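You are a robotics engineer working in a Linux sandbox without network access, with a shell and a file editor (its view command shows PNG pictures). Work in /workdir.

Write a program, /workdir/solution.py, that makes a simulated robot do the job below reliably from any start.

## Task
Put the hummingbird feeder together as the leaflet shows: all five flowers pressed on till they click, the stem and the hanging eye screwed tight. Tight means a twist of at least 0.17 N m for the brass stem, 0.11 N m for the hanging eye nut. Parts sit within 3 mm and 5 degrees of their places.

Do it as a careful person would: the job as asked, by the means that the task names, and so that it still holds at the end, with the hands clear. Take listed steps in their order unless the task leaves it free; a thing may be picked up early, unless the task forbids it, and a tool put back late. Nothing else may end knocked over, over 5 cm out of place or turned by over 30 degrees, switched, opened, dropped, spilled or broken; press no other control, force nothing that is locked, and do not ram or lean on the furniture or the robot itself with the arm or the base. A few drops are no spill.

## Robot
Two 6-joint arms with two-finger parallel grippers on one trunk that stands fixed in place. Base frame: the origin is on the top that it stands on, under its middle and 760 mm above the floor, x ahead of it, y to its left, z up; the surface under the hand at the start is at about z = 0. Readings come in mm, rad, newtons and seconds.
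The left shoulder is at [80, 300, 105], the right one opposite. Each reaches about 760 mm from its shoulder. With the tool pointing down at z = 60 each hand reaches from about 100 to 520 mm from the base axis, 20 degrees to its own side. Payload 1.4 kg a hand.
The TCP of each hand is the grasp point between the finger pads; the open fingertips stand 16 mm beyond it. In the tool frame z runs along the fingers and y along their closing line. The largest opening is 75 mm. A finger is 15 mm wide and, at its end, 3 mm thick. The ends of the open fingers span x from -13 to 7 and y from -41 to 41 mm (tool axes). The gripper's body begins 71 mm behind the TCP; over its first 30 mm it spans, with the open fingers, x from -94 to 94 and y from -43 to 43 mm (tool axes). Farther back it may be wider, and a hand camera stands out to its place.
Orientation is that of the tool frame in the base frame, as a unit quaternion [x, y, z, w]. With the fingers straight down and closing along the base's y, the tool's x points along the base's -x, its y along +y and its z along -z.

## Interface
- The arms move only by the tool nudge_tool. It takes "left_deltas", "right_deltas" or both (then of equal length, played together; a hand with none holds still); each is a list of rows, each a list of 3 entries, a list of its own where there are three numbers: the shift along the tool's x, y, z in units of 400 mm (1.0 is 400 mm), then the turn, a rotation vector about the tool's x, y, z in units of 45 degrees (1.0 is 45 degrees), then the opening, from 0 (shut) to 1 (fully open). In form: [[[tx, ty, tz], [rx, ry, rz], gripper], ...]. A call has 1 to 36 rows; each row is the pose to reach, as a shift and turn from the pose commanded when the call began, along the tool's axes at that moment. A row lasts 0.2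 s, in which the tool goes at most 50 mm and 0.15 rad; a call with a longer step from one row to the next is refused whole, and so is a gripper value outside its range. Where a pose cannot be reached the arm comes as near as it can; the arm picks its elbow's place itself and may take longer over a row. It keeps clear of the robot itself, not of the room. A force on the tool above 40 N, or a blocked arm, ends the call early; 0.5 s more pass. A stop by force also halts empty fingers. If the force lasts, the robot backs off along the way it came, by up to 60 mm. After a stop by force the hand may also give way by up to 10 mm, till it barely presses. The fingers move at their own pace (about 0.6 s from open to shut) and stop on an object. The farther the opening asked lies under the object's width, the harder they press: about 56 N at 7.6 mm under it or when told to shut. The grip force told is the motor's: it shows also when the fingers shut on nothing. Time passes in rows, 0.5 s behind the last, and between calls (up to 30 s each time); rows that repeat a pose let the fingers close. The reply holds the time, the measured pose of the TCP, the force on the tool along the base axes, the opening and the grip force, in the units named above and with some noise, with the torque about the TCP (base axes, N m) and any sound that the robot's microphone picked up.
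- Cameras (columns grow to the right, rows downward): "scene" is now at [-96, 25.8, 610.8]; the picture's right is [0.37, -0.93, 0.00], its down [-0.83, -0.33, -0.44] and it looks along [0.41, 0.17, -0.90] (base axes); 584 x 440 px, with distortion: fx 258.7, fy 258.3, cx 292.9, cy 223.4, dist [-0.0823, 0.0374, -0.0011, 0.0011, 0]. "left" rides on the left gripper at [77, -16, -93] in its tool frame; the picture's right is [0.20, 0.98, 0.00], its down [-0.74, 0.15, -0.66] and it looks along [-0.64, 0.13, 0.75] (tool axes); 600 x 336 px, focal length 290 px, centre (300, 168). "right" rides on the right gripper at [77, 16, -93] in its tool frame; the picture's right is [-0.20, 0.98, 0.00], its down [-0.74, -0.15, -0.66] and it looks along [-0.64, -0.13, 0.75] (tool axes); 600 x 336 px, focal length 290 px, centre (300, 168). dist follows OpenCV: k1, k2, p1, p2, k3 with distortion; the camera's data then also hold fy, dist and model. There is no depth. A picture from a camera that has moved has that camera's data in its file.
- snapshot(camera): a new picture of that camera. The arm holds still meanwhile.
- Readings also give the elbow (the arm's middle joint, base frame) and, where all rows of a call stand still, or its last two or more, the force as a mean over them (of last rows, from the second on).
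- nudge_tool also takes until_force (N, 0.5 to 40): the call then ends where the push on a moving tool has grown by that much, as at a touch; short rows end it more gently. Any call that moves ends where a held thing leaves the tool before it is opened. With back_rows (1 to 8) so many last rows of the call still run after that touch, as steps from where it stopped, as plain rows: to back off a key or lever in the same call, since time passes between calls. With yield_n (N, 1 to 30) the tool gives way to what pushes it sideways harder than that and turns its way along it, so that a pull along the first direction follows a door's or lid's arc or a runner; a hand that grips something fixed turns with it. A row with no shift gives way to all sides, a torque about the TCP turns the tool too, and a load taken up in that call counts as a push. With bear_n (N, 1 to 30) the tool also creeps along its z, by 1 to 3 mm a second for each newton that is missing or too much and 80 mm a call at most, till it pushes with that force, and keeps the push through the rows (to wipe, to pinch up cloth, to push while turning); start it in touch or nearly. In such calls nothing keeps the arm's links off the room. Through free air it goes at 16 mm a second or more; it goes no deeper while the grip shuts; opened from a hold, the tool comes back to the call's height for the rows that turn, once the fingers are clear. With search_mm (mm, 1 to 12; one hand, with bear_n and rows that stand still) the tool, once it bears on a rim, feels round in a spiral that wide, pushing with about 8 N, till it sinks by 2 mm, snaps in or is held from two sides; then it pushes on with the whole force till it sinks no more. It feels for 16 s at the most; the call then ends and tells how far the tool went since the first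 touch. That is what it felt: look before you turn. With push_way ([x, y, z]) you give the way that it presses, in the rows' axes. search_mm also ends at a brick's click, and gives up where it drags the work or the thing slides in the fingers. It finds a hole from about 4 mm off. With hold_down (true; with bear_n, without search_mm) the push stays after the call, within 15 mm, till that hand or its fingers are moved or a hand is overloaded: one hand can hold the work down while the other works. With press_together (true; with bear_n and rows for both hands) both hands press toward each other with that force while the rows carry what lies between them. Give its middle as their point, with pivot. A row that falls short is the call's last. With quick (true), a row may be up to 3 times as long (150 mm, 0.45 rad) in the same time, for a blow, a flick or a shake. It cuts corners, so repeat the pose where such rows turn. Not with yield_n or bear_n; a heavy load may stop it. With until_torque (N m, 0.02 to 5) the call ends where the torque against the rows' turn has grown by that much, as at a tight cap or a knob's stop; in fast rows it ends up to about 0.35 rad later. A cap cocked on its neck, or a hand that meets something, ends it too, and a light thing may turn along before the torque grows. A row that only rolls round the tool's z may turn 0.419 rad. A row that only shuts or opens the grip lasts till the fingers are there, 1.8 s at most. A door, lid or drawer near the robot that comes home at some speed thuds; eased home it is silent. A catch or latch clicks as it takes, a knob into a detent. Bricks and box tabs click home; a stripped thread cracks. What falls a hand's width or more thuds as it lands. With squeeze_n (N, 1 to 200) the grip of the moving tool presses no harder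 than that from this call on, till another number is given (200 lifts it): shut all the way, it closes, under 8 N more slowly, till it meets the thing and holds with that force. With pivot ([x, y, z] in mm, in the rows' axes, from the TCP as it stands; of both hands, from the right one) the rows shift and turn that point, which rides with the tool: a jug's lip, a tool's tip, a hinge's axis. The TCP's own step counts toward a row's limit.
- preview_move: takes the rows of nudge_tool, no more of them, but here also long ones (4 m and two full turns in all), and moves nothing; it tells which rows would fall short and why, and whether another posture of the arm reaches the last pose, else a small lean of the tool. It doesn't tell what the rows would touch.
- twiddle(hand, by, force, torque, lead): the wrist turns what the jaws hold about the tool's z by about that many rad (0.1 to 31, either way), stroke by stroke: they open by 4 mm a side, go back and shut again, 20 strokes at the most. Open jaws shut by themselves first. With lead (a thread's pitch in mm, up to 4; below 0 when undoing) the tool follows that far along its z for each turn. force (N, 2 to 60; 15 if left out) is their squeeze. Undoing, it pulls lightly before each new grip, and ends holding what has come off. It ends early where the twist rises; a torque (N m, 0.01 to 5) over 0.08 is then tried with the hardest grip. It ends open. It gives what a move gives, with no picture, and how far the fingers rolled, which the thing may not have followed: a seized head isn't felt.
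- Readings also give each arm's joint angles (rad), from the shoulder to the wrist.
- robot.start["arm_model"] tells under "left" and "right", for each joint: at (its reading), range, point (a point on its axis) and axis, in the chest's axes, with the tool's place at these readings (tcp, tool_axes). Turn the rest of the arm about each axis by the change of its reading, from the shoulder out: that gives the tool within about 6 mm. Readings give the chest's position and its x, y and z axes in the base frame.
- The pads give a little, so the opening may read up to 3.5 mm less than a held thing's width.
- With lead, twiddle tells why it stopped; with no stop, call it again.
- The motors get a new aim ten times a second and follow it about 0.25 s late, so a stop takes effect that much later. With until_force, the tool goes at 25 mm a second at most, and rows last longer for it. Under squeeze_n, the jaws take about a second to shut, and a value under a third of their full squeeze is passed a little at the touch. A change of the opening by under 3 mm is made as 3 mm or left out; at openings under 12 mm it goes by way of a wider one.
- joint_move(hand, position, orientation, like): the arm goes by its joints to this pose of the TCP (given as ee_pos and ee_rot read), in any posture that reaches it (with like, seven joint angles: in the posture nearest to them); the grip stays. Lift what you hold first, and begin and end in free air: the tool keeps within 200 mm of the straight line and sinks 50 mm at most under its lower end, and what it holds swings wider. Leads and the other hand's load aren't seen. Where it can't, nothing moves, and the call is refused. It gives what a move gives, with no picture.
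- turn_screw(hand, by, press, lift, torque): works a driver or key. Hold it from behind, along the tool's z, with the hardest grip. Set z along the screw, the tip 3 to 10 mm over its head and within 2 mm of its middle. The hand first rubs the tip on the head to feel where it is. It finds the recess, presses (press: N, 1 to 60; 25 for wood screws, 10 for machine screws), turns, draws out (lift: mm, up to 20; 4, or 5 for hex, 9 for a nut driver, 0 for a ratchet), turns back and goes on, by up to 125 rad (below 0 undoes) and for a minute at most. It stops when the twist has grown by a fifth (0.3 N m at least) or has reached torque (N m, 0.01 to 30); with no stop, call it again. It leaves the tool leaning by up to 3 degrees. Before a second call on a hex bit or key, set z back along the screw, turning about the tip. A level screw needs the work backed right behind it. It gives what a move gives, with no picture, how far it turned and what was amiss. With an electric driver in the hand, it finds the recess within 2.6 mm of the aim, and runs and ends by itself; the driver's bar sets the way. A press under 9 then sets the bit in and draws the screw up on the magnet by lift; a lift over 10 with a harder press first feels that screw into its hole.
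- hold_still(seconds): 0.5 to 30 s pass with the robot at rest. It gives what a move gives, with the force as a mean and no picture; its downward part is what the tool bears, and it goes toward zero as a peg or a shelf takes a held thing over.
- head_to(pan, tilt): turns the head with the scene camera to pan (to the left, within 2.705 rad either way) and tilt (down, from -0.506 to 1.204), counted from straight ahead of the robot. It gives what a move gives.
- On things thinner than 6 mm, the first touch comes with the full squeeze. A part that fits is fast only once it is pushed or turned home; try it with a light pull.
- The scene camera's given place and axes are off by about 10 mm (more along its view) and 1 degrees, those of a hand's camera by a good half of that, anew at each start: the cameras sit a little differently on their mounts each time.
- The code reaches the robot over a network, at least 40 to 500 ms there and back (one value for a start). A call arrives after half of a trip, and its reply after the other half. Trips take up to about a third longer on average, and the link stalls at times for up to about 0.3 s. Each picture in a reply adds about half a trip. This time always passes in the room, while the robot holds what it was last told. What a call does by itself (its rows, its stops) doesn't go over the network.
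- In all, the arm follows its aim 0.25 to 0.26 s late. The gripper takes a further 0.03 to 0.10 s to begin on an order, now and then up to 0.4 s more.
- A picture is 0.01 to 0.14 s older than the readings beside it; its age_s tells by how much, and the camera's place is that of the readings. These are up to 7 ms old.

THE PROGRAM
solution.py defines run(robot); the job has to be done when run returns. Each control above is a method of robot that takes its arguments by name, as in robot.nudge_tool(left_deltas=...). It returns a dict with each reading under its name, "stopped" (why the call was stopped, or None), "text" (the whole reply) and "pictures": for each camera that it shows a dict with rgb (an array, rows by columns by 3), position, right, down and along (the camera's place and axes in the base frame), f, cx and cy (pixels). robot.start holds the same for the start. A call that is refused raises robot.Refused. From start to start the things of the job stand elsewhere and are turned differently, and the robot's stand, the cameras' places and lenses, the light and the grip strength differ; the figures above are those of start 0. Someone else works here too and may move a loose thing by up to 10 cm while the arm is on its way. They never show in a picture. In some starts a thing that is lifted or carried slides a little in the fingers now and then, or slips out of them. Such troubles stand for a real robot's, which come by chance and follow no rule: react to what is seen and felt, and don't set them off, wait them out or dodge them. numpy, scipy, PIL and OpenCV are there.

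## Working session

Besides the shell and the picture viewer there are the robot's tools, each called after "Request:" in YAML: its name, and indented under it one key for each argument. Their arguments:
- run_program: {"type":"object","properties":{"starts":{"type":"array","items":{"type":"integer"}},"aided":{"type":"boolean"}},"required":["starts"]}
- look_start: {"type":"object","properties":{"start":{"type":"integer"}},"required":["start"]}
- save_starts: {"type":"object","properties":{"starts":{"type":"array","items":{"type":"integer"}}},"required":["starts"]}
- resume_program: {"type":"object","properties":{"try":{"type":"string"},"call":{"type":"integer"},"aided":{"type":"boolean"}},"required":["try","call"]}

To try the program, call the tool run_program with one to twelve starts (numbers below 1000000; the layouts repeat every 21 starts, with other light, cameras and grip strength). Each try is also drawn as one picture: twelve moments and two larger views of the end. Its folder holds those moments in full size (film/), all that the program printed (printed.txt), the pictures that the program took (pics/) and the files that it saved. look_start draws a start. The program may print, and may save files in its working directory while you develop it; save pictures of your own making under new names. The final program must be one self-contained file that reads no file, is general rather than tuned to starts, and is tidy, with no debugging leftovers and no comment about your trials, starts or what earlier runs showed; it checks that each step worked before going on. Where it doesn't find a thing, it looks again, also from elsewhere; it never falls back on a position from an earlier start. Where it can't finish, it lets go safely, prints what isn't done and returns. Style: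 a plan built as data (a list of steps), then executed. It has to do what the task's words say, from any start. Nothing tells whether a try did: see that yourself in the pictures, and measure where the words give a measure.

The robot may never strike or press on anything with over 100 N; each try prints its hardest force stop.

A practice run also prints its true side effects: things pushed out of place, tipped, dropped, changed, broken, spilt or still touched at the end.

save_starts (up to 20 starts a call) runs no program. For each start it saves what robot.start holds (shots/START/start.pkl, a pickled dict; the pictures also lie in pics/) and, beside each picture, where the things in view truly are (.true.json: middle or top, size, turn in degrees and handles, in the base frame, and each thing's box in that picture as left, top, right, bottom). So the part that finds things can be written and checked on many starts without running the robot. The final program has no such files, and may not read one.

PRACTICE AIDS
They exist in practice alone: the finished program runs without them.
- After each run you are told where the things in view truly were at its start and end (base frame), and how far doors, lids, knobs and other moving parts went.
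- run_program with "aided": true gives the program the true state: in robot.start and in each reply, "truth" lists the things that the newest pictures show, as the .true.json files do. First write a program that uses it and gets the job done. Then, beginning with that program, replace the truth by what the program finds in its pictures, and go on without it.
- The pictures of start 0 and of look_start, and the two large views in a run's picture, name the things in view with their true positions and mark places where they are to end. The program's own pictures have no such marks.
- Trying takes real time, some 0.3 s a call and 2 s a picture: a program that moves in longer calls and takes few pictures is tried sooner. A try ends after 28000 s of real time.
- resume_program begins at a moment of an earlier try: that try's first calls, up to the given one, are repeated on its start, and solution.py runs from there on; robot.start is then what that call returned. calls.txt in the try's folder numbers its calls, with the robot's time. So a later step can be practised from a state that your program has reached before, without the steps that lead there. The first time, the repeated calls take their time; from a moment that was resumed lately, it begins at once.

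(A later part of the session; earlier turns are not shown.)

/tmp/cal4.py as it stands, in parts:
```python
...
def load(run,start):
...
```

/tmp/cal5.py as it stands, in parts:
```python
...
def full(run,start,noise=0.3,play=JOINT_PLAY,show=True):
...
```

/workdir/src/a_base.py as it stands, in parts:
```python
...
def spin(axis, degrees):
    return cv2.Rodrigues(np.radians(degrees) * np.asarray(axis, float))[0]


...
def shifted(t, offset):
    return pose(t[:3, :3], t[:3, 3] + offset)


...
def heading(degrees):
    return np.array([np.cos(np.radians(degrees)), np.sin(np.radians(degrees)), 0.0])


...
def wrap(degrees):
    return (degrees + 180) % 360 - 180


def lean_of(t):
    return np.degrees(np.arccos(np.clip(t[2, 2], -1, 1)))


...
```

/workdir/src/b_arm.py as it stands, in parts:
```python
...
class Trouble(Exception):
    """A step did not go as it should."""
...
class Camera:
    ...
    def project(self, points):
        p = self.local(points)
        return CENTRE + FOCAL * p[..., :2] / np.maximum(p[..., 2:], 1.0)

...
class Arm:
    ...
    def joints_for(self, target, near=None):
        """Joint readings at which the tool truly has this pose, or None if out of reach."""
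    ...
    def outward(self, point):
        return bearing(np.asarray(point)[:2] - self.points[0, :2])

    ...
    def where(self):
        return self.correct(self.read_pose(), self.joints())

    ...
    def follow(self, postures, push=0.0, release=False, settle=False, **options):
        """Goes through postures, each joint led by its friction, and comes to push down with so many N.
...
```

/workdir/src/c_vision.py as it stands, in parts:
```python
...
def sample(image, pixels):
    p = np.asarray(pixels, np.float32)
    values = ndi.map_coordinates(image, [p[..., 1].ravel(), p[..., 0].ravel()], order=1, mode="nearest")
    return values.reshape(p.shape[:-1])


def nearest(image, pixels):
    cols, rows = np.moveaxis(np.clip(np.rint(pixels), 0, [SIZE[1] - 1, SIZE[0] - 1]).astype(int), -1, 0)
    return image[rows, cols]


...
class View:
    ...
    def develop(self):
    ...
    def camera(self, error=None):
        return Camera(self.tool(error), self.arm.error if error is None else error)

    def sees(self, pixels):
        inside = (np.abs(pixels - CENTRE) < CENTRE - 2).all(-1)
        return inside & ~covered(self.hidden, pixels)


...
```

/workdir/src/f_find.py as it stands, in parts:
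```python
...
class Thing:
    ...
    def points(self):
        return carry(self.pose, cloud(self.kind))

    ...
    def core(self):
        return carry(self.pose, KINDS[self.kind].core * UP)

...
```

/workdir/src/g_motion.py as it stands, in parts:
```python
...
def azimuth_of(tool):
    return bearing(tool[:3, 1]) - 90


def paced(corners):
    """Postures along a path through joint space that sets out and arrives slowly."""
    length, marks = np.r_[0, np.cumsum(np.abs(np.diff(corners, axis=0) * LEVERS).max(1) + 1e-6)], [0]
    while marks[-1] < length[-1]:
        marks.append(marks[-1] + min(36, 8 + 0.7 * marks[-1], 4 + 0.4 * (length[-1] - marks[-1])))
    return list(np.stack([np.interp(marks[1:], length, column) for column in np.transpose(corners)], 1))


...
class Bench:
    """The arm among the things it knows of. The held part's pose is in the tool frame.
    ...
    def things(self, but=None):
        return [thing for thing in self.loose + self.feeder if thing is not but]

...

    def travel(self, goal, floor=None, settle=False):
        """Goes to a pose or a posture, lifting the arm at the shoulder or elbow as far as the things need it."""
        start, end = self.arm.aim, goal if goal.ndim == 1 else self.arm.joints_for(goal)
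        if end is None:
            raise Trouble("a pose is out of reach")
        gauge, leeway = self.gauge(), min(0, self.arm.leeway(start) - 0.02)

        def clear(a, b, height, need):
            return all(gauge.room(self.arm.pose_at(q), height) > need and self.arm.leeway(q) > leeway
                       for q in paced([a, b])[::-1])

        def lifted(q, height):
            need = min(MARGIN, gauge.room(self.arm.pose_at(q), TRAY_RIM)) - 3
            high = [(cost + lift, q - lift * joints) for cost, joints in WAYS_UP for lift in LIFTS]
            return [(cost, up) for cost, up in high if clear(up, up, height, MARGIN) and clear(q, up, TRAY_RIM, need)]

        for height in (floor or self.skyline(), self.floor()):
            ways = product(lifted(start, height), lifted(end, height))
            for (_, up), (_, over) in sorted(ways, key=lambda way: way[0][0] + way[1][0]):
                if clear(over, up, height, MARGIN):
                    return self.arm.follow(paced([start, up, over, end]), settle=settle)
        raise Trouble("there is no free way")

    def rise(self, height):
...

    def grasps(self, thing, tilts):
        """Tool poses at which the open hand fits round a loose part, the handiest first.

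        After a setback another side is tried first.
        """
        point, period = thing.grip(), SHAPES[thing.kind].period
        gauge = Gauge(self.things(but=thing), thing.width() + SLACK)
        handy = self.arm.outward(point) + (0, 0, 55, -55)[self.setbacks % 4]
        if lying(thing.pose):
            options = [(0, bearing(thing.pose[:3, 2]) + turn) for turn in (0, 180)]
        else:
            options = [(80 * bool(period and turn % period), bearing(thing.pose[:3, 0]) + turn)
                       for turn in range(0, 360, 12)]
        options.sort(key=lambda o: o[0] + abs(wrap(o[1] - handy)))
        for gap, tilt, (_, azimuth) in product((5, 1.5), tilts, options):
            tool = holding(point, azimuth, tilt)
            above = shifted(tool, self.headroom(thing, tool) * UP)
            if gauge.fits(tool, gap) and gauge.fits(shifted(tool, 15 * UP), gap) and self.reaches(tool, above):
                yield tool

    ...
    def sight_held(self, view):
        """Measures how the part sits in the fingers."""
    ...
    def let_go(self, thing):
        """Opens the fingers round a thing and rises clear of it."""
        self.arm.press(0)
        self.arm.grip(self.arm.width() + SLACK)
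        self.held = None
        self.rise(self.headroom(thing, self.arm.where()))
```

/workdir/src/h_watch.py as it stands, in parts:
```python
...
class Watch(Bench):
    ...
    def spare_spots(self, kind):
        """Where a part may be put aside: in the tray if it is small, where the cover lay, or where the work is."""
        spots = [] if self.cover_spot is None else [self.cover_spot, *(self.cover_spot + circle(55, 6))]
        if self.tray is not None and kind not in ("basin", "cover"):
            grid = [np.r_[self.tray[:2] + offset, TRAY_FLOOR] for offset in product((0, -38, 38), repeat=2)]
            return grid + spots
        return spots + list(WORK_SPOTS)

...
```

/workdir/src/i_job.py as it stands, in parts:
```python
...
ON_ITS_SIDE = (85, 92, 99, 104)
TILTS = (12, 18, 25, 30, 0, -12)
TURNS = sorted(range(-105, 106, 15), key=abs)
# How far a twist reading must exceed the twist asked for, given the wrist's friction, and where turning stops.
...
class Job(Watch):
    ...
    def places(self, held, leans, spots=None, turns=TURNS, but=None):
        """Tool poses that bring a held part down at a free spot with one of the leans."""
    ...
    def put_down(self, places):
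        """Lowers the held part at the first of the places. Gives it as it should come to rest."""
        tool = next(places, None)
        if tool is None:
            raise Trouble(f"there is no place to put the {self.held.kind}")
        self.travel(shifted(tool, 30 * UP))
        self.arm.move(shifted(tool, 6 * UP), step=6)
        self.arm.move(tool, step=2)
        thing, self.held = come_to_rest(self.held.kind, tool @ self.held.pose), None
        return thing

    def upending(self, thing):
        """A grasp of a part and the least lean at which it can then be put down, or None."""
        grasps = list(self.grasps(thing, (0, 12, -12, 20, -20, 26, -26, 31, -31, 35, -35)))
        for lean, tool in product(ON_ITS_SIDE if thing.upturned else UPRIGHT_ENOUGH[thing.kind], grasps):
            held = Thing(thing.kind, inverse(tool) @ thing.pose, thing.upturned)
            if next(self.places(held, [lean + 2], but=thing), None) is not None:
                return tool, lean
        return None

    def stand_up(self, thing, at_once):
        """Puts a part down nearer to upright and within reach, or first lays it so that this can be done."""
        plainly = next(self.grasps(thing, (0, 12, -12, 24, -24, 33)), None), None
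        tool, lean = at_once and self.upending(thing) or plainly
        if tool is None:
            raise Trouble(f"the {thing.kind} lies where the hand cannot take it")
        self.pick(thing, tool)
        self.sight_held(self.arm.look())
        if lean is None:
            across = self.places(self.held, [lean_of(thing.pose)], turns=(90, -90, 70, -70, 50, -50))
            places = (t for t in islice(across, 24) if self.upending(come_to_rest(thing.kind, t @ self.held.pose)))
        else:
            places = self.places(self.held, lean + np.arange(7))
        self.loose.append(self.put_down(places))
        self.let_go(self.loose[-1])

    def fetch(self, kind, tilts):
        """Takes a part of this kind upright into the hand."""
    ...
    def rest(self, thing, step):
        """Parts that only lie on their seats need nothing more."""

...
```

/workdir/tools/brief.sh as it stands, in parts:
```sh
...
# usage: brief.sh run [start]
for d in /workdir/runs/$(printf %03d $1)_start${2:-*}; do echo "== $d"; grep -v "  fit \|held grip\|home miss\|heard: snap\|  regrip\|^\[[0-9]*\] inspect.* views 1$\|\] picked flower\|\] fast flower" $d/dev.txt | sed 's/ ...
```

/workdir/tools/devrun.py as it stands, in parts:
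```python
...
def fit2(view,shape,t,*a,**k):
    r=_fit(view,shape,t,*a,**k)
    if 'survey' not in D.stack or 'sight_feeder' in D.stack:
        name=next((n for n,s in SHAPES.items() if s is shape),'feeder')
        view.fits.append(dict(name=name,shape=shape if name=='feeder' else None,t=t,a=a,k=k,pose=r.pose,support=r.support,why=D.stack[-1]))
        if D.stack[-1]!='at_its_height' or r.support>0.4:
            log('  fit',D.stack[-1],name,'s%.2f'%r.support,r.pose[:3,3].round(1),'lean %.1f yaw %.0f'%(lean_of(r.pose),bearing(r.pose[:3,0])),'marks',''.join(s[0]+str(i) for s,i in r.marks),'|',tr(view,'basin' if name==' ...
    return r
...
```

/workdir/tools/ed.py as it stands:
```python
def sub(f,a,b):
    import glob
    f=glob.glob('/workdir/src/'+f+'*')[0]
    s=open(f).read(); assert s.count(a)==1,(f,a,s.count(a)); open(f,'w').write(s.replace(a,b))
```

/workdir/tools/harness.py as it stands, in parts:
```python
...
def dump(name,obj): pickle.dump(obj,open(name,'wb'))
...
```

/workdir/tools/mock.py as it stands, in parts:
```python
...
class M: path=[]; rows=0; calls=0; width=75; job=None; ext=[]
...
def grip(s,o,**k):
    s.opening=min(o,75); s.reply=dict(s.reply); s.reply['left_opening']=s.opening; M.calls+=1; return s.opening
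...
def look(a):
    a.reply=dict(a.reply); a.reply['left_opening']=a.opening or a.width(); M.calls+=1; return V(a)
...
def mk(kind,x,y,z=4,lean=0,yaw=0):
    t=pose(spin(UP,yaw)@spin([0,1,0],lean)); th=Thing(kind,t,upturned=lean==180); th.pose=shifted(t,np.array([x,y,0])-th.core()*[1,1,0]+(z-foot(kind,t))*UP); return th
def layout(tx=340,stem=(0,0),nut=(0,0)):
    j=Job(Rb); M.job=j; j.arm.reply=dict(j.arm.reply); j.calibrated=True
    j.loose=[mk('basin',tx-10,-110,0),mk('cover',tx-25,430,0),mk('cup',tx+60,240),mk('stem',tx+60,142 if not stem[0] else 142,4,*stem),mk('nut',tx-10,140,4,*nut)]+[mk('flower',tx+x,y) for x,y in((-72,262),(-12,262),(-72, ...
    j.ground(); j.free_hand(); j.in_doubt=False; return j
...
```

View /workdir/view/a.png

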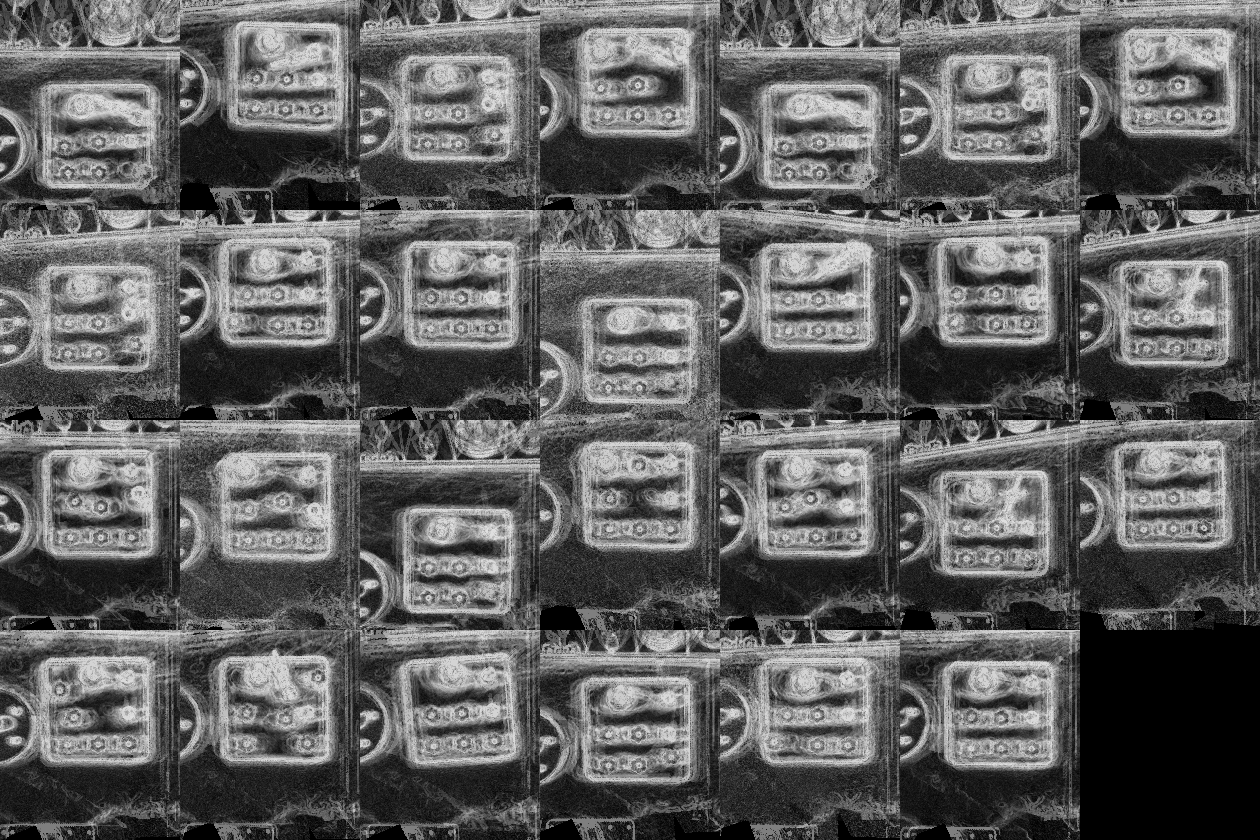

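```bash
cd /workdir; cat > /tmp/tray3.py <<'E'
import sys; sys.path.insert(0,'/workdir/tools')
from show import *
import os
if not os.path.exists('/tmp/traymaps.pkl'):
    data=pickle.load(open('/tmp/trays.pkl','rb')); maps={}
    for k,(T,est,true,yaw) in data.items():
        cells, total, count = ZONE + TRAY_RIM * UP, 0, 0
        for view in T:
            view.develop()
            pixels = view.camera().project(cells)
            seen = view.sees(pixels) 
            edges = ndi.gaussian_gradient_magnitude(np.log(view.rgb.mean(2) + 20), 1)
            total, count = total + seen * np.minimum(nearest(edges, pixels), 0.03), count + seen
            for a in ('ratio','tint','channels','mask','solid','hidden'): view.__dict__.pop(a,None)
        maps[k]=((total/(count+1)).astype(np.float32),est,true,yaw)
    dump('/tmp/traymaps.pkl',maps)
maps=pickle.load(open('/tmp/traymaps.pkl','rb'))
def side(half): return np.c_[np.full(17,half),np.linspace(-80,80,17),np.zeros(17)]
def at(e,p): return sample(e,((p-ZONE[0,0])/2)[...,1::-1])
# profile
P=[]
for k,(e,est,true,yaw) in maps.items():
    if np.isnan(true[0]): continue
    P.append([[at(e,side(h)@spin(UP,yaw+90*i).T+np.r_[true,0]).mean()*1000 for h in range(84,122,2)] for i in range(4)])
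print(np.arange(84,122,2)); print(np.mean(P,0).round())
for k,(e,est,true,yaw) in maps.items():
    t0=time.time()
    G=np.array([(x,y,0) for x in range(-70,71,2) for y in range(-70,71,2)])+est*[1,1,0]
    S=[]
    for turn in range(-10,11,2):
        s=[sum(w*at(e,G[:,None]+side(h)@spin(UP,turn+90*i).T).mean(1) for h,w in((98,.5),(102,.5),(112,-.5),(88,-.3))) for i in range(4)]
        S.append(np.mean(s,0)+np.min(s,0))
    S=np.array(S); a,b=np.unravel_index(S.argmax(),S.shape); far=np.abs(G-G[b]).max(1)>10
    print(k,'score %.4f second %.4f'%(S.max(),S[:,far].max()),G[b,:2],-10+2*a,'err',G[b,:2]-true,yaw,'%.1fs'%(time.time()-t0))
E
python3 /tmp/tray3.py
```

```text
[ 84  86  88  90  92  94  96  98 100 102 104 106 108 110 112 114 116 118 120]
[[17. 18. 19. 20. 20. 22. 23. 23. 23. 20. 15. 12. 12. 11. 11. 10. 10. 11. 11.]
 [15. 14. 14. 14. 14. 14. 16. 19. 19. 19. 19. 19. 20. 20. 19. 17. 14. 13. 13.]
 [16. 16. 16. 15. 14. 15. 15. 17. 19. 21. 21. 19. 17. 15. 13. 11.  9.  7.  6.]
 [16. 17. 16. 17. 19. 19. 18. 20. 22. 23. 20. 19. 17. 17. 15. 14. 12. 11. 11.]]
038_start32 score 0.0158 second 0.0117 [227.98 200.04] -4 err [ 1.25 -1.98] 0.0 0.7s
038_start37 score 0.0166 second 0.0135 [347.24 186.32] 0 err [-3.77  0.8 ] -2.0 0.7s
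038_start40 score 0.0154 second 0.0127 [283.92 206.38] 0 err [nan nan] 0.0 0.7s
042_start23 score 0.0167 second 0.0132 [335.59 205.08] 0 err [nan nan] 0.0 0.7s
042_start53 score 0.0165 second 0.0115 [227.19 200.33] -2 err [1.35 0.01] 0.0 0.7s
042_start61 score 0.0168 second 0.0129 [284.28 201.23] 0 err [nan nan] 0.0 0.7s
043_start44 score 0.0168 second 0.0141 [336.52 204.04] 0 err [nan nan] 0.0 0.7s
043_start82 score 0.0158 second 0.0127 [284.51 204.08] 0 err [nan nan] 0.0 0.7s
044_start24 score 0.0162 second 0.0126 [333.93 204.6 ] 0 err [-6.12 -0.18] 0.0 0.7s
044_start26 score 0.0184 second 0.0125 [327.71 198.42] 0 err [-5.68  1.38] 0.0 0.8s
044_start63 score 0.0165 second 0.0121 [216.34 199.91] -2 err [0.28 0.54] 0.0 0.7s
045_start22 score 0.0173 second 0.0128 [325.13 204.78] 2 err [-6.48  2.37] 0.0 0.7s
045_start29 score 0.0172 second 0.0130 [335.83 211.36] 2 err [nan nan] 0.0 0.7s
045_start30 score 0.0187 second 0.0121 [293.94 209.09] 0 err [-1.46  3.51] 0.0 0.7s
045_start35 score 0.0166 second 0.0129 [330.01 202.77] 0 err [nan nan] 0.0 0.7s
045_start38 score 0.0168 second 0.0121 [327.46 205.58] 0 err [nan nan] 0.0 0.7s
045_start84 score 0.0193 second 0.0127 [218.17 200.03] 0 err [ 2.32 -0.43] 0.0 0.7s
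046_start25 score 0.0177 second 0.0132 [346.38 204.07] 0 err [-5.96  4.82] 0.0 0.7s
046_start27 score 0.0166 second 0.0134 [332.65 210.32] 2 err [-4.62  1.46] 0.0 0.7s
046_start30 score 0.0186 second 0.0118 [293.85 210.73] 0 err [-1.17  4.57] 0.0 0.7s
046_start33 score 0.0179 second 0.0127 [347.07 213.92] 2 err [-8.69  0.59] 0.0 0.7s
046_start34 score 0.0171 second 0.0132 [336.52 204.92] 0 err [-6.33  0.76] 0.0 0.7s
046_start36 score 0.0170 second 0.0130 [340.53 210.23] 0 err [-3.15  4.25] 0.0 0.7s
046_start39 score 0.0167 second 0.0122 [336.19 201.12] 4 err [-7.58  4.82] 4.0 0.8s
046_start41 score 0.0182 second 0.0127 [299.33 204.85] 0 err [-2.82  2.39] 0.0 0.8s
046_start45 score 0.0161 second 0.0131 [334.4 209. ] 0 err [-6.32  3.96] 0.0 0.7s
046_start47 score 0.0186 second 0.0118 [329.44 202.35] 0 err [-5.14  5.28] 0.0 0.7s
```

```bash
cd /workdir; cat tools/ed.py; python3 - <<'E'
import sys; sys.path.insert(0,'/workdir/tools')
from ed import *
sub('g_','''        options.sort(key=lambda o: o[0] + abs(wrap(o[1] - handy)))
''','''        options.sort(key=lambda o: o[0] + abs(wrap(o[1] - handy)) + 200 * self.across_rim(point, o[1]))
''')
sub('g_','''    def grasps(self, thing, tilts):''','''    def across_rim(self, point, azimuth):
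        """How squarely fingers that close at a point would cross the tray's rim, which they could catch there."""
        beyond = np.full(2, np.inf) if self.tray is None else np.abs(point - self.tray)[:2] - TRAY_HALF
        return (beyond.max() < 35) * (beyond > -35) @ np.abs(heading(azimuth + 90)[:2])

    def grasps(self, thing, tilts):''')
sub('i_','''        plainly = next(self.grasps(thing, (0, 12, -12, 24, -24, 33)), None), None
        tool, lean = at_once and self.upending(thing) or plainly
        if tool is None:
            raise Trouble(f"the {thing.kind} lies where the hand cannot take it")
''','''        tool, lean = at_once and self.upending(thing) or (next(self.grasps(thing, ANY_TILT), None), None)
        if tool is None:
            return self.make_room(thing)
''')
sub('i_','''    def stand_up(self, thing, at_once):''','''    def make_room(self, thing):
        """Puts aside the nearest of the parts that keep the hand from one."""
        def distance(point):
            return np.linalg.norm(point - thing.grip())

        for other in sorted(self.loose, key=lambda t: distance(t.core())):
            tool = next(self.grasps(other, ANY_TILT), None)
            if tool is not None and distance(other.core()) < 120:
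                self.pick(other, tool)
                self.sight_held(self.arm.look())
                spots = [spot for spot in self.spare_spots(other.kind) if distance(spot) > 120]
                return self.set_aside(self.places(self.held, [lean_of(other.pose)], spots))
        raise Trouble(f"the {thing.kind} lies where the hand cannot take it")

    def stand_up(self, thing, at_once):''')
sub('i_','''        self.loose.append(self.put_down(places))
        self.let_go(self.loose[-1])
''','''        self.set_aside(places)
''')
sub('i_','''    def upending(self, thing):''','''    def set_aside(self, places):
        self.loose.append(self.put_down(places))
        self.let_go(self.loose[-1])

    def upending(self, thing):''')
sub('i_','''TILTS = (12, 18, 25, 30, 0, -12)
''','''TILTS, ANY_TILT = (12, 18, 25, 30, 0, -12), (0, 12, -12, 24, -24, 33)
''')
E
cat > /tmp/mc.py <<'E'
import sys; sys.path.insert(0,'/workdir/tools')
from mock import *
def desc(j,t):
    f=t[:3,2]; az=azimuth_of(t); return 'az%+.0f t%+.0f'%(wrap(az-j.arm.outward(t[:3,3])),np.degrees(np.arctan2(f@heading(az),-f[2])))
_pick=Bench.pick
def pick(s,th,tool): M.txt+=' | '+th.kind+' '+desc(s,tool); _pick(s,th,tool)
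Bench.pick=pick
_pd=Job.put_down
def pd(s,*a):
    h=s.held; r=_pd(s,*a); t=s.arm.where(); M.txt+=' put l%.0f %s'%(lean_of(t@h.pose),r.core()[:2].round().astype(int)); return r
Job.put_down=pd
kind=sys.argv[1]; where=sys.argv[2]; bad=0
seeds=eval(sys.argv[3])
for seed in seeds:
    rng=np.random.default_rng(seed)
    tx=rng.choice([340,340,340,290,240]); j=layout(tx); order=['flower','stem','cup','nut']
    j.loose=[t for t in j.loose if t.kind in order[order.index(kind)+1:]]
    j.feeder=[mk('basin',190,-25,0),mk('cover',190,-25,28)]
    if kind!='flower': j.feeder+=[mk('flower',190+p[0],-25+p[1],40) for p in SPIGOTS]
    if kind in('cup','nut'): j.feeder+=[mk('stem',190,-25,58)]
    if kind=='nut': j.feeder+=[mk('cup',190,-25,117.5)]
    while True:
        lean=rng.choice(KINDS[kind].leans[1:] if kind=='stem' else KINDS[kind].leans); yaw=rng.uniform(0,360)
        x,y=(tx+rng.uniform(-100,100),202+rng.uniform(-100,100)) if where=='tray' else (rng.uniform(110,420),rng.uniform(-170,110))
        th=mk(kind,x,y,4*(where=='tray'),lean,yaw); P=th.points(); e=np.abs(P[:,:2]-[tx,202]).max(1)
        if (e.max()>100 if where=='tray' else e.min()<106): continue
        from scipy.spatial import cKDTree
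        if all(cKDTree(t.points()).query(P)[0].min()>3 for t in j.things()) and np.linalg.norm(P[:,:2]-[190,-25],axis=1).min()>65: break
    j.loose.append(th); M.txt=''; t0=time.time()
    try: j.fetch(kind,(12,18,25,30,0,-12) if kind=='flower' else (12,18,25,30)); ok=1
    except Trouble as e: M.txt+=' TROUBLE '+str(e); ok=0; bad+=1
    if not ok or M.txt.count('|')>int(sys.argv[4]): print(seed,tx,kind,'l',lean,'grip',th.grip()[:2].round(),'yaw %.0f'%yaw,M.txt,'%.0fs'%(time.time()-t0),flush=True)
print('bad',bad,'of',len(seeds))
E
(timeout 550 python3 /tmp/mc.py stem tray "range(80)" 3 > /tmp/o1.txt 2>&1 &  timeout 550 python3 /tmp/mc.py flower tray "range(80)" 4 > /tmp/o2.txt 2>&1; wait); cat /tmp/o1.txt /tmp/o2.txt
```

```text
def sub(f,a,b):
    import glob
    f=glob.glob('/workdir/src/'+f+'*')[0]
    s=open(f).read(); assert s.count(a)==1,(f,a,s.count(a)); open(f,'w').write(s.replace(a,b))
Traceback (most recent call last):
  File "/tmp/mc.py", line 30, in <module>
    try: j.fetch(kind,(12,18,25,30,0,-12) if kind=='flower' else (12,18,25,30)); ok=1
         ~~~~~~~^^^^^^^^^^^^^^^^^^^^^^^^^^^^^^^^^^^^^^^^^^^^^^^^^^^^^^^^^^^^^^^
  File "/workdir/src/i_job.py", line 95, in fetch
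    self.stand_up(things[-1], at_once=attempt > 0 or self.setbacks % 3 < 2)
    ~~~~~~~~~~~~~^^^^^^^^^^^^^^^^^^^^^^^^^^^^^^^^^^^^^^^^^^^^^^^^^^^^^^^^^^
  File "/workdir/src/i_job.py", line 73, in stand_up
    tool, lean = at_once and self.upending(thing) or (next(self.grasps(thing, ANY_TILT), None), None)
                             ~~~~~~~~~~~~~^^^^^^^
  File "/workdir/src/i_job.py", line 50, in upending
    grasps = list(self.grasps(thing, (0, 12, -12, 20, -20, 26, -26, 31, -31, 35, -35)))
  File "/workdir/src/g_motion.py", line 169, in grasps
    point, period = thing.grip(), SHAPES[thing.kind].period
                    ~~~~~~~~~~^^
  File "/workdir/src/f_find.py", line 54, in grip
    return carry(self.pose, KINDS[self.kind].holds[self.upturned][0] * UP)
                            ~~~~~~~~~~~~~~~~~~~~~~^^^^^^^^^^^^^^^
TypeError: tuple indices must be integers or slices, not numpy.bool
Traceback (most recent call last):
  File "/tmp/mc.py", line 30, in <module>
    try: j.fetch(kind,(12,18,25,30,0,-12) if kind=='flower' else (12,18,25,30)); ok=1
         ~~~~~~~^^^^^^^^^^^^^^^^^^^^^^^^^^^^^^^^^^^^^^^^^^^^^^^^^^^^^^^^^^^^^^^
  File "/workdir/src/i_job.py", line 92, in fetch
    tool = next(self.grasps(thing, tilts), None) if lean_of(thing.pose) < 20 else None
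           ~~~~^^^^^^^^^^^^^^^^^^^^^^^^^^^^^^^^^
  File "/workdir/src/g_motion.py", line 169, in grasps
    point, period = thing.grip(), SHAPES[thing.kind].period
                    ~~~~~~~~~~^^
  File "/workdir/src/f_find.py", line 54, in grip
    return carry(self.pose, KINDS[self.kind].holds[self.upturned][0] * UP)
                            ~~~~~~~~~~~~~~~~~~~~~~^^^^^^^^^^^^^^^
TypeError: tuple indices must be integers or slices, not numpy.bool
```

```bash
cd /workdir; sed -i 's/lean=rng.choice(\(.*\)); yaw/lean=int(rng.choice(\1)); yaw/' /tmp/mc.py; export OMP_NUM_THREADS=1 OPENBLAS_NUM_THREADS=1
(timeout 550 python3 /tmp/mc.py stem tray "range(80)" 3 > /tmp/o1.txt 2>&1 &  timeout 550 python3 /tmp/mc.py flower tray "range(80)" 4 > /tmp/o2.txt 2>&1; wait); cat /tmp/o1.txt /tmp/o2.txt
```

```text
30 340 stem l 92 grip [358. 252.] yaw 39  | cup az-38 t+0 put l0 [315 430] | stem az+49 t+0 put l92 [325 199] | stem az-93 t+31 put l1 [334 201] | stem az-3 t+12 7s
bad 0 of 80
26 240 flower l 180 grip [267. 136.] yaw 197  | flower az+32 t+35 TROUBLE there is no free way 6s
61 340 flower l 66 grip [367. 148.] yaw 206  | flower az-127 t-26 TROUBLE there is no free way 2s
bad 2 of 80
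```

```bash
cd /workdir; export OMP_NUM_THREADS=1 OPENBLAS_NUM_THREADS=1
sed -i "s/except Trouble as e: M.txt+=' TROUBLE '+str(e); ok=0/except Trouble as e: M.txt+=' TROUBLE '+str(e)+str([(f.name,f.lineno) for f in traceback.extract_tb(e.__traceback__)][1:]); ok=0/" /tmp/mc.py
( (python3 /tmp/mc.py flower tray "(26,61)" 0; timeout 250 python3 /tmp/mc.py nut tray "range(60)" 4;  timeout 280 python3 /tmp/mc.py stem table "range(50)" 4) > /tmp/o1.txt 2>&1 &  (timeout 250 python3 /tmp/mc.py cup tray "range(60)" 4; timeout 300 python3 /tmp/mc.py flower table "range(50)" 4) > /tmp/o2.txt 2>&1; wait); cat /tmp/o1.txt /tmp/o2.txt
```

```text
26 240 flower l 180 grip [267. 136.] yaw 197  | flower az+32 t+35 TROUBLE there is no free way[('fetch', 95), ('stand_up', 83), ('set_aside', 45), ('pd', 10), ('put_down', 38), ('travel', 133)] 5s
61 340 flower l 66 grip [367. 148.] yaw 206  | flower az-127 t-26 TROUBLE there is no free way[('fetch', 95), ('stand_up', 83), ('set_aside', 45), ('pd', 10), ('put_down', 38), ('travel', 133)] 2s
bad 2 of 2
26 240 nut l 90 grip [154. 247.] yaw 84  TROUBLE the nut lies where the hand cannot take it[('fetch', 95), ('stand_up', 75), ('make_room', 69)] 0s
bad 1 of 60
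1 340 stem l 92 grip [202.  80.] yaw 342  TROUBLE the stem lies where the hand cannot take it[('fetch', 95), ('stand_up', 75), ('make_room', 69)] 0s
3 240 stem l 92 grip [362.  42.] yaw 85  TROUBLE the stem lies where the hand cannot take it[('fetch', 95), ('stand_up', 75), ('make_room', 69)] 1s
7 240 stem l 92 grip [ 390. -137.] yaw 323  TROUBLE the stem lies where the hand cannot take it[('fetch', 95), ('stand_up', 75), ('make_room', 69)] 0s
10 290 stem l 92 grip [380. -80.] yaw 75  TROUBLE the stem lies where the hand cannot take it[('fetch', 95), ('stand_up', 75), ('make_room', 69)] 1s
13 240 stem l 92 grip [ 392. -136.] yaw 308  TROUBLE the stem lies where the hand cannot take it[('fetch', 95), ('stand_up', 75), ('make_room', 69)] 0s
15 240 stem l 92 grip [ 237. -203.] yaw 294  TROUBLE the stem lies where the hand cannot take it[('fetch', 95), ('stand_up', 75), ('make_room', 69)] 1s
18 240 stem l 92 grip [ 187. -195.] yaw 258  TROUBLE the stem lies where the hand cannot take it[('fetch', 95), ('stand_up', 75), ('make_room', 69)] 1s
21 340 stem l 92 grip [ 291. -176.] yaw 218  TROUBLE the stem lies where the hand cannot take it[('fetch', 95), ('stand_up', 75), ('make_room', 69)] 1s
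23 340 stem l 92 grip [ 119. -177.] yaw 231  TROUBLE the stem lies where the hand cannot take it[('fetch', 95), ('stand_up', 75), ('make_room', 69)] 1s
27 340 stem l 92 grip [ 400. -188.] yaw 335  TROUBLE the stem lies where the hand cannot take it[('fetch', 95), ('stand_up', 75), ('make_room', 69)] 1s
29 240 stem l 92 grip [222. -98.] yaw 182  TROUBLE the stem lies where the hand cannot take it[('fetch', 95), ('stand_up', 75), ('make_room', 69)] 0s
32 240 stem l 92 grip [392.  55.] yaw 247  TROUBLE the stem lies where the hand cannot take it[('fetch', 95), ('stand_up', 75), ('make_room', 69)] 1s
35 340 stem l 92 grip [  79. -119.] yaw 129  TROUBLE the stem lies where the hand cannot take it[('fetch', 95), ('stand_up', 75), ('make_room', 69)] 1s
37 340 stem l 92 grip [ 212. -120.] yaw 23  TROUBLE the stem lies where the hand cannot take it[('fetch', 95), ('stand_up', 75), ('make_room', 69)] 0s
39 240 stem l 92 grip [ 312. -151.] yaw 209  TROUBLE the stem lies where the hand cannot take it[('fetch', 95), ('stand_up', 75), ('make_room', 69)] 1s
40 340 stem l 92 grip [ 385. -200.] yaw 250  TROUBLE the stem lies where the hand cannot take it[('fetch', 95), ('stand_up', 75), ('make_room', 69)] 1s
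41 290 stem l 92 grip [ 372. -125.] yaw 264  TROUBLE the stem lies where the hand cannot take it[('fetch', 95), ('stand_up', 75), ('make_room', 69)] 1s
43 340 stem l 92 grip [164.  78.] yaw 16  TROUBLE the stem lies where the hand cannot take it[('fetch', 95), ('stand_up', 75), ('make_room', 69)] 0s
44 290 stem l 92 grip [402. -82.] yaw 58  TROUBLE the stem lies where the hand cannot take it[('fetch', 95), ('stand_up', 75), ('make_room', 69)] 1s
46 340 stem l 92 grip [276.  -9.] yaw 279  TROUBLE the stem lies where the hand cannot take it[('fetch', 95), ('stand_up', 75), ('make_room', 69)] 0s
47 340 stem l 92 grip [ 255. -190.] yaw 271  TROUBLE the stem lies where the hand cannot take it[('fetch', 95), ('stand_up', 75), ('make_room', 69)] 1s
49 340 stem l 92 grip [87.  6.] yaw 236  TROUBLE the stem lies where the hand cannot take it[('fetch', 95), ('stand_up', 75), ('make_room', 69)] 0s
bad 22 of 50
0 240 flower l 66 grip [ 122. -161.] yaw 97  TROUBLE the flower lies where the hand cannot take it[('fetch', 95), ('stand_up', 75), ('make_room', 69)] 1s
3 240 flower l 0 grip [358.  -7.] yaw 85  TROUBLE the flower lies where the hand cannot take it[('fetch', 95), ('stand_up', 75), ('make_room', 69)] 10s
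7 240 flower l 66 grip [ 354. -110.] yaw 323  TROUBLE the flower lies where the hand cannot take it[('fetch', 95), ('stand_up', 75), ('make_room', 69)] 0s
32 240 flower l 66 grip [414.  17.] yaw 350  TROUBLE the flower lies where the hand cannot take it[('fetch', 95), ('stand_up', 75), ('make_room', 69)] 0s
33 240 flower l 66 grip [ 387. -101.] yaw 205  TROUBLE the flower lies where the hand cannot take it[('fetch', 95), ('stand_up', 75), ('make_room', 69)] 0s
43 340 flower l 66 grip [121.  66.] yaw 16  TROUBLE the flower lies where the hand cannot take it[('fetch', 95), ('stand_up', 75), ('make_room', 69)] 0s
```

```bash
cd /workdir; for d in runs/03[3-9]_* runs/04*; do [ -f $d/dev.txt ] && grep -H -A12 "TROUBLE" $d/dev.txt | grep "TROUBLE\|survey" | sed 's/runs\///; s/\/dev.txt//; s/real.*//' | cut -c1-210 | grep -v "lies where" | head -8; done
```

```text
033_start2:[168] TROUBLE stopped in row 8 (left hand): the force on the tool passed its limit at 57 N (the readings are from after the stop); the commanded pose is now the measured one in do>let_go | stops so f
033_start2-[206] survey flower[265, 264, 4]l0; stem[416, 218, 17]l92; flower[326, 204, 4]l0; flower[320, 277, 4]l0; cup[393, 279, 4]l0; nut[421, 114, 16]l90 
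033_start2:[422] TROUBLE the feeder is not where it was in do>set_on>lower | taken
033_start2:[443] TROUBLE the feeder is not where it was in take_stock>inspect | taken
033_start2:[462] TROUBLE the feeder is not found in take_stock | taken
033_start2:[481] TROUBLE the feeder is not found in take_stock | taken
034_start9:[34] TROUBLE the basin is not where it was in do>stand_basin>fetch>pick | taken
034_start9-[65] survey flower[223, 206, 4]l0; flower[223, 143, 4]l0; flower[222, 266, 4]l0; flower[283, 206, 4]l0; flower[282, 266, 4]l0; nut[286, 145, 4]l0; basin[303, -67, 0]l0; cup[356, 242, 4]l0; cover[289,
035_start15:[215] TROUBLE the cover does not go on in do>set_on | 
035_start15-[250] survey flower[272, 143, 4]l0; flower[270, 265, 4]l0; flower[331, 266, 4]l0; flower[320, 187, 4]l0; basin[185, -16, 0]l0; cup[404, 241, 4]l0; stem[366, 176, 17]l92; flower[403, 122, 4]l0; nut[3
035_start15:[252] TROUBLE the basin is not where it was in do>stand_basin>fetch>pick | taken
035_start15-[283] survey flower[270, 265, 4]l0; flower[331, 266, 4]l0; flower[319, 186, 4]l0; flower[272, 143, 4]l0; flower[403, 122, 4]l0; basin[146, -100, 0]l0; stem[366, 176, 17]l92; cup[404, 242, 4]l0; nut[
035_start15:[288] TROUBLE the fingers do not get down beside the basin in do>stand_basin>fetch>pick | 
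035_start15-[319] survey flower[403, 122, 4]l0; flower[270, 265, 4]l0; flower[272, 143, 4]l0; flower[331, 266, 4]l0; basin[146, -99, 0]l0; flower[320, 187, 4]l0; nut[335, 143, 4]l0; stem[366, 176, 17]l92; cup[4
035_start15:[500] TROUBLE the cover does not go on in do>set_on | 
037_start10:[330] TROUBLE a pose is out of reach in do>set_on>lower>home_in | taken
037_start10-[373] survey nut[334, 201, 4]l0 
038_start32:[103] TROUBLE the fingers do not get down beside the flower in do>set_on>fetch>pick | left hand out of reach, approached as far as the arm can: row 1 (row 1: the arm would meet the robot's body; sho
038_start32-[142] survey flower[156, 110, 4]l0; cup[465, 153, 23]l90; stem[258, 119, 17]l92; nut[248, 107, 35]l90; flower[438, 155, 53]l66; flower[436, 36, 22]l66; flower[153, 95, 55]l180 
038_start32:[144] TROUBLE the flower is not where it was in do>set_on>fetch>pick | taken
038_start32:[162] TROUBLE the feeder is not found in take_stock | taken
038_start32:[180] TROUBLE the feeder is not found in take_stock | taken
038_start37:[455] TROUBLE a pose is out of reach in withdraw>travel | 
038_start40:[178] TROUBLE the fingers do not get down beside the flower in do>set_on>fetch>pick | left hand out of reach, approached as far as the arm can: row 1 (row 1: the arm would meet the robot's body; sho
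038_start40-[215] survey flower[211, 263, 4]l0; cup[344, 239, 4]l0; stem[346, 143, 4]l0; nut[319, 135, 16]l90 
038_start40:[221] TROUBLE the fingers do not get down beside the flower in do>set_on>fetch>pick | left hand out of reach, approached as far as the arm can: row 4 (row 4: the arm would meet the robot's body; sho
038_start40-[258] survey flower[211, 262, 4]l0; cup[344, 239, 4]l0; stem[345, 143, 4]l0; nut[318, 134, 16]l90 
038_start40:[398] TROUBLE there is no free way in do>set_on>fetch>stand_up>put_down>travel | taken
038_start40-[499] survey nut[256, 209, 4]l0 
038_start40:[502] TROUBLE the nut is not where it was in do>set_on>fetch>pick | taken
038_start40-[570] survey nut[255, 208, 4]l0 
042_start23:[321] TROUBLE the nut is not where it was in do>set_on>fetch>stand_up>pick | taken
042_start23-[362] survey nut[426, 117, 16]l90 
042_start23:[364] TROUBLE the nut is not where it was in do>set_on>fetch>stand_up>pick | taken
042_start23-[405] survey nut[425, 118, 16]l90 
042_start23:[407] TROUBLE the nut is not where it was in do>set_on>fetch>stand_up>pick | taken
042_start23-[448] survey nut[425, 117, 16]l90 
042_start23:[450] TROUBLE the nut is not where it was in do>set_on>fetch>stand_up>pick | taken
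042_start53:[278] TROUBLE the stem does not get upright in do>set_on>fetch | 
042_start53-[315] survey stem[209, 239, 17]l92; nut[217, 138, 4]l0; cup[286, 237, 4]l0 
042_start53:[381] TROUBLE the stem does not get upright in do>set_on>fetch | 
042_start53-[418] survey stem[219, 236, 17]l92; cup[291, 233, 4]l0; nut[221, 136, 4]l0 
042_start53:[484] TROUBLE the stem does not get upright in do>set_on>fetch | 
042_start53-[521] survey stem[218, 236, 17]l92; nut[225, 132, 4]l0; cup[295, 231, 4]l0 
042_start61:[174] TROUBLE the flower is not where it was in do>set_on>fetch>pick | taken
042_start61-[211] survey flower[212, 262, 4]l0; flower[260, 171, 4]l0; flower[272, 261, 4]l0; cup[344, 238, 4]l0; stem[346, 142, 4]l0; nut[319, 133, 16]l90 
042_start61:[542] TROUBLE the stem does not go on in do>set_on | 
042_start61-[583] survey cup[344, 238, 4]l0; stem[278, 193, 4]l0; nut[318, 134, 16]l90 
042_start61:[714] TROUBLE the stem does not go on in do>set_on | 
042_start61-[755] survey stem[277, 193, 4]l0; cup[344, 238, 4]l0; nut[318, 133, 16]l90 
042_start61:[884] TROUBLE the stem does not go on in do>set_on | 
042_start61-[925] survey cup[344, 238, 4]l0; stem[278, 194, 4]l0; nut[318, 133, 16]l90 
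043_start44:[322] TROUBLE the nut is not where it was in do>set_on>fetch>stand_up>pick | taken
043_start44-[361] survey nut[422, 112, 16]l90 
043_start63:[34] TROUBLE the basin is not where it was in do>stand_basin>fetch>pick | taken
043_start63:[36] TROUBLE the arm fell short in take_stock>free_hand | left hand out of reach, approached as far as the arm can: row 5 (row 5: the arm would meet the other arm; short by 9.0 mm and 0.0 rad)
043_start63:[38] TROUBLE the arm fell short in take_stock>free_hand | left hand out of reach, approached as far as the arm can: row 1 (row 1: the arm would meet the other arm; short by 5.0 mm and 0.0 rad)
043_start63:[40] TROUBLE the arm fell short in take_stock>free_hand | left hand out of reach, approached as far as the arm can: row 1 (row 1: the arm would meet the other arm; short by 5.0 mm and 0.0 rad)
043_start63:[42] TROUBLE the arm fell short in withdraw>free_hand | left hand out of reach, approached as far as the arm can: row 1 (row 1: the arm would meet the other arm; short by 5.0 mm and 0.0 rad)
044_start63:[40] TROUBLE stopped in row 5 (left hand): the held thing left the tool; the commanded pose is now the measured one in do>stand_basin>fetch>pick | stopped in row 5 (left hand): the held thing left t
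044_start63-[71] survey basin[187, -122, 0]l0; flower[205, 200, 4]l0; cup[277, 235, 4]l0; stem[277, 139, 4]l0; flower[205, 260, 4]l0; flower[156, 139, 4]l0; flower[144, 261, 4]l0; nut[206, 137, 4]l0; flower[145
045_start22:[35] TROUBLE the basin is not where it was in do>stand_basin>fetch>pick | taken
045_start22-[66] survey flower[257, 262, 4]l0; flower[319, 202, 4]l0; basin[319, -169, 0]l0; flower[258, 140, 4]l0; cup[386, 250, 4]l0; flower[258, 202, 4]l0; flower[318, 263, 4]l0; stem[424, 129, 17]l92; nut[3
045_start29:[50] TROUBLE the cover is not where it was in do>set_on>fetch>pick | taken
045_start29-[81] survey flower[269, 206, 4]l0; flower[270, 144, 4]l0; flower[329, 205, 4]l0; flower[328, 285, 4]l0; stem[403, 148, 4]l0; basin[187, -18, 0]l0; flower[273, 289, 4]l0; cup[407, 218, 4]l0; cover[36
045_start30:[50] TROUBLE the cover is not where it was in do>set_on>fetch>pick | taken
045_start30-[81] survey flower[222, 143, 4]l0; flower[282, 265, 4]l0; flower[222, 266, 4]l0; flower[283, 205, 4]l0; flower[222, 205, 4]l0; cup[354, 241, 4]l0; nut[285, 144, 4]l0; basin[186, -16, 0]l0; stem[297,
045_start30:[265] TROUBLE the fingers do not get down beside the stem in do>set_on>fetch>stand_up>pick | 
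045_start30-[303] survey cup[353, 240, 4]l0; nut[285, 141, 4]l0; stem[289, 247, 17]l92 
045_start30:[310] TROUBLE the fingers do not get down beside the stem in do>set_on>fetch>stand_up>pick | 
045_start30-[348] survey cup[353, 236, 4]l0; nut[286, 136, 4]l0; stem[289, 243, 17]l92 
045_start30:[355] TROUBLE the fingers do not get down beside the stem in do>set_on>fetch>stand_up>pick | 
045_start30-[393] survey cup[354, 233, 4]l0; nut[288, 133, 4]l0; stem[289, 240, 17]l92 
045_start35:[315] TROUBLE the fingers do not get down beside the nut in do>set_on>fetch>stand_up>pick | the left forearm leant on something, up to 5 N
045_start35-[358] survey nut[331, 103, 16]l89 
046_start33:[35] TROUBLE the basin is not where it was in do>stand_basin>fetch>pick | taken
046_start33-[66] survey flower[281, 212, 4]l0; flower[340, 274, 4]l0; flower[279, 272, 4]l0; cup[414, 250, 4]l0; flower[282, 150, 4]l0; flower[341, 212, 4]l0; basin[338, -163, 0]l0; stem[414, 154, 4]l0; nut[346
046_start34:[207] TROUBLE stopped in row 5 (left hand): the held thing left the tool; the commanded pose is now the measured one in do>set_on>travel | stopped in row 5 (left hand): the held thing left the tool;
046_start34-[244] survey nut[334, 142, 4]l0; cup[398, 217, 4]l0; stem[399, 161, 17]l92 
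046_start34-[281] survey nut[333, 142, 4]l0; cup[398, 217, 4]l0; stem[397, 161, 17]l92 
046_start34-[318] survey stem[398, 163, 17]l92; nut[334, 141, 4]l0; cup[399, 217, 4]l0 
046_start36-[241] survey cup[406, 238, 4]l0; nut[336, 141, 4]l0; stem[366, 176, 17]l92 
046_start36-[278] survey stem[366, 176, 17]l92; cup[405, 238, 4]l0; nut[335, 141, 4]l0 
046_start36-[315] survey nut[335, 141, 4]l0; stem[367, 176, 17]l92; cup[406, 238, 4]l0 
046_start39:[125] TROUBLE the flower is not where it was in do>set_on>fetch>pick | taken
046_start39-[162] survey flower[276, 129, 4]l0; flower[267, 261, 4]l0; cup[412, 214, 4]l0; flower[272, 191, 4]l0; stem[410, 141, 4]l0; nut[340, 134, 4]l0 
046_start39:[347] TROUBLE stopped in row 7 (left hand): the held thing left the tool; the commanded pose is now the measured one in do>set_on>travel | stopped in row 7 (left hand): the held thing left the tool;
046_start39-[390] survey nut[404, 166, 19]l108 
046_start45:[279] TROUBLE the cup is not where it was in do>set_on>fetch>pick | taken
046_start45-[318] survey cup[406, 191, 32]l180; nut[343, 146, 4]l0 
046_start45:[333] TROUBLE the cup is not where it was in do>set_on>fetch>stand_up>pick | taken
046_start45-[372] survey cup[338, 180, 4]l0; nut[342, 145, 4]l0 
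046_start47:[56] TROUBLE stopped in row 4 (left hand): the held thing left the tool; the commanded pose is now the measured one in do>set_on>align_cover>travel | stopped in row 4 (left hand): the held thing lef
046_start47-[87] survey flower[261, 136, 4]l0; flower[322, 258, 4]l0; flower[261, 257, 4]l0; flower[322, 197, 4]l0; cup[394, 231, 4]l0; stem[394, 137, 4]l0; flower[261, 197, 4]l0; basin[188, -18, 0]l0; nut[325,
046_start47:[237] TROUBLE the fingers did not get the flower in do>set_on>fetch>pick>close_on | 
046_start47-[274] survey cup[395, 232, 4]l0; flower[334, 266, 4]l0; flower[261, 197, 4]l0; stem[395, 135, 4]l0; nut[324, 135, 4]l0 
```

```bash
cd /workdir; python3 - <<'E'
import sys; sys.path.insert(0,'/workdir/tools')
from ed import *
sub('g_','''    def travel(self, goal, floor=None, settle=False):
        """Goes to a pose or a posture, lifting the arm at the shoulder or elbow as far as the things need it."""
        start, end = self.arm.aim, goal if goal.ndim == 1 else self.arm.joints_for(goal)
        if end is None:
            raise Trouble("a pose is out of reach")
        gauge,''','''    def way_to(self, goal, floor=None):
        """A way to a pose or a posture that lifts the arm at the shoulder or elbow as far as the things need it."""
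        start, end = self.arm.aim, goal if goal.ndim == 1 else self.arm.joints_for(goal)
        if end is None:
            return None
        gauge,''')
sub('g_','''                    return self.arm.follow(paced([start, up, over, end]), settle=settle)
        raise Trouble("there is no free way")
''','''                    return paced([start, up, over, end])
        return None

    def travel(self, goal, floor=None, settle=False):
        postures = self.way_to(goal, floor)
        if postures is None:
            raise Trouble("there is no free way")
        self.arm.follow(postures, settle=settle)
''')
sub('i_','''        """Lowers the held part at the first of the places. Gives it as it should come to rest."""
        tool = next(places, None)
''','''        """Lowers the held part at the first of the places that it can get to. Gives it as it should come to rest."""
        tool = next((tool for tool in islice(places, 20) if self.way_to(shifted(tool, 30 * UP))), None)
''')
E
export OMP_NUM_THREADS=1 OPENBLAS_NUM_THREADS=1
( (python3 /tmp/mc.py flower tray "(26,61)" 0; timeout 450 python3 /tmp/mc.py stem tray "range(80,220)" 3) > /tmp/o1.txt 2>&1 &  (timeout 250 python3 /tmp/mc.py nut tray "range(60,200)" 4; timeout 300 python3 /tmp/mc.py flower tray "range(80,160)" 4) > /tmp/o2.txt 2>&1; wait); cat /tmp/o1.txt /tmp/o2.txt
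```

```text
26 240 flower l 180 grip [267. 136.] yaw 197  | flower az+32 t+35 TROUBLE there is no place to put the flower[('fetch', 95), ('stand_up', 83), ('set_aside', 45), ('pd', 10), ('put_down', 37)] 27s
61 340 flower l 66 grip [367. 148.] yaw 206  | flower az-127 t-26 TROUBLE there is no place to put the flower[('fetch', 95), ('stand_up', 83), ('set_aside', 45), ('pd', 10), ('put_down', 37)] 20s
bad 2 of 2
97 340 stem l 92 grip [320. 166.] yaw 339  | nut az-65 t+0 put l0 [315 430] | stem az+7 t+0 put l92 [320 162] | stem az-93 t+31 put l1 [334 201] | stem az-3 t+12 10s
103 340 stem l 92 grip [354. 148.] yaw 238  | cup az-38 t+0 put l0 [315 430] TROUBLE the stem lies where the hand cannot take it[('fetch', 95), ('stand_up', 75), ('make_room', 69)] 4s
156 240 stem l 92 grip [209. 118.] yaw 2  | stem az-127 t-12 TROUBLE there is no free way[('fetch', 95), ('stand_up', 76), ('pick', 6), ('pick', 209), ('travel', 138)] 3s
66 240 nut l 109 grip [154. 225.] yaw 249  TROUBLE the nut lies where the hand cannot take it[('fetch', 95), ('stand_up', 75), ('make_room', 69)] 1s
101 340 flower l 66 grip [418. 173.] yaw 332  | stem az-47 t+0 put l0 [296 201] | cup az-38 t+0 put l0 [315 430] | nut az+31 t+0 put l0 [370 430] TROUBLE the flower lies where the hand cannot take it[('fetch', 95), ('stand_up', 75), ('make_room', 69)] 5s
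```

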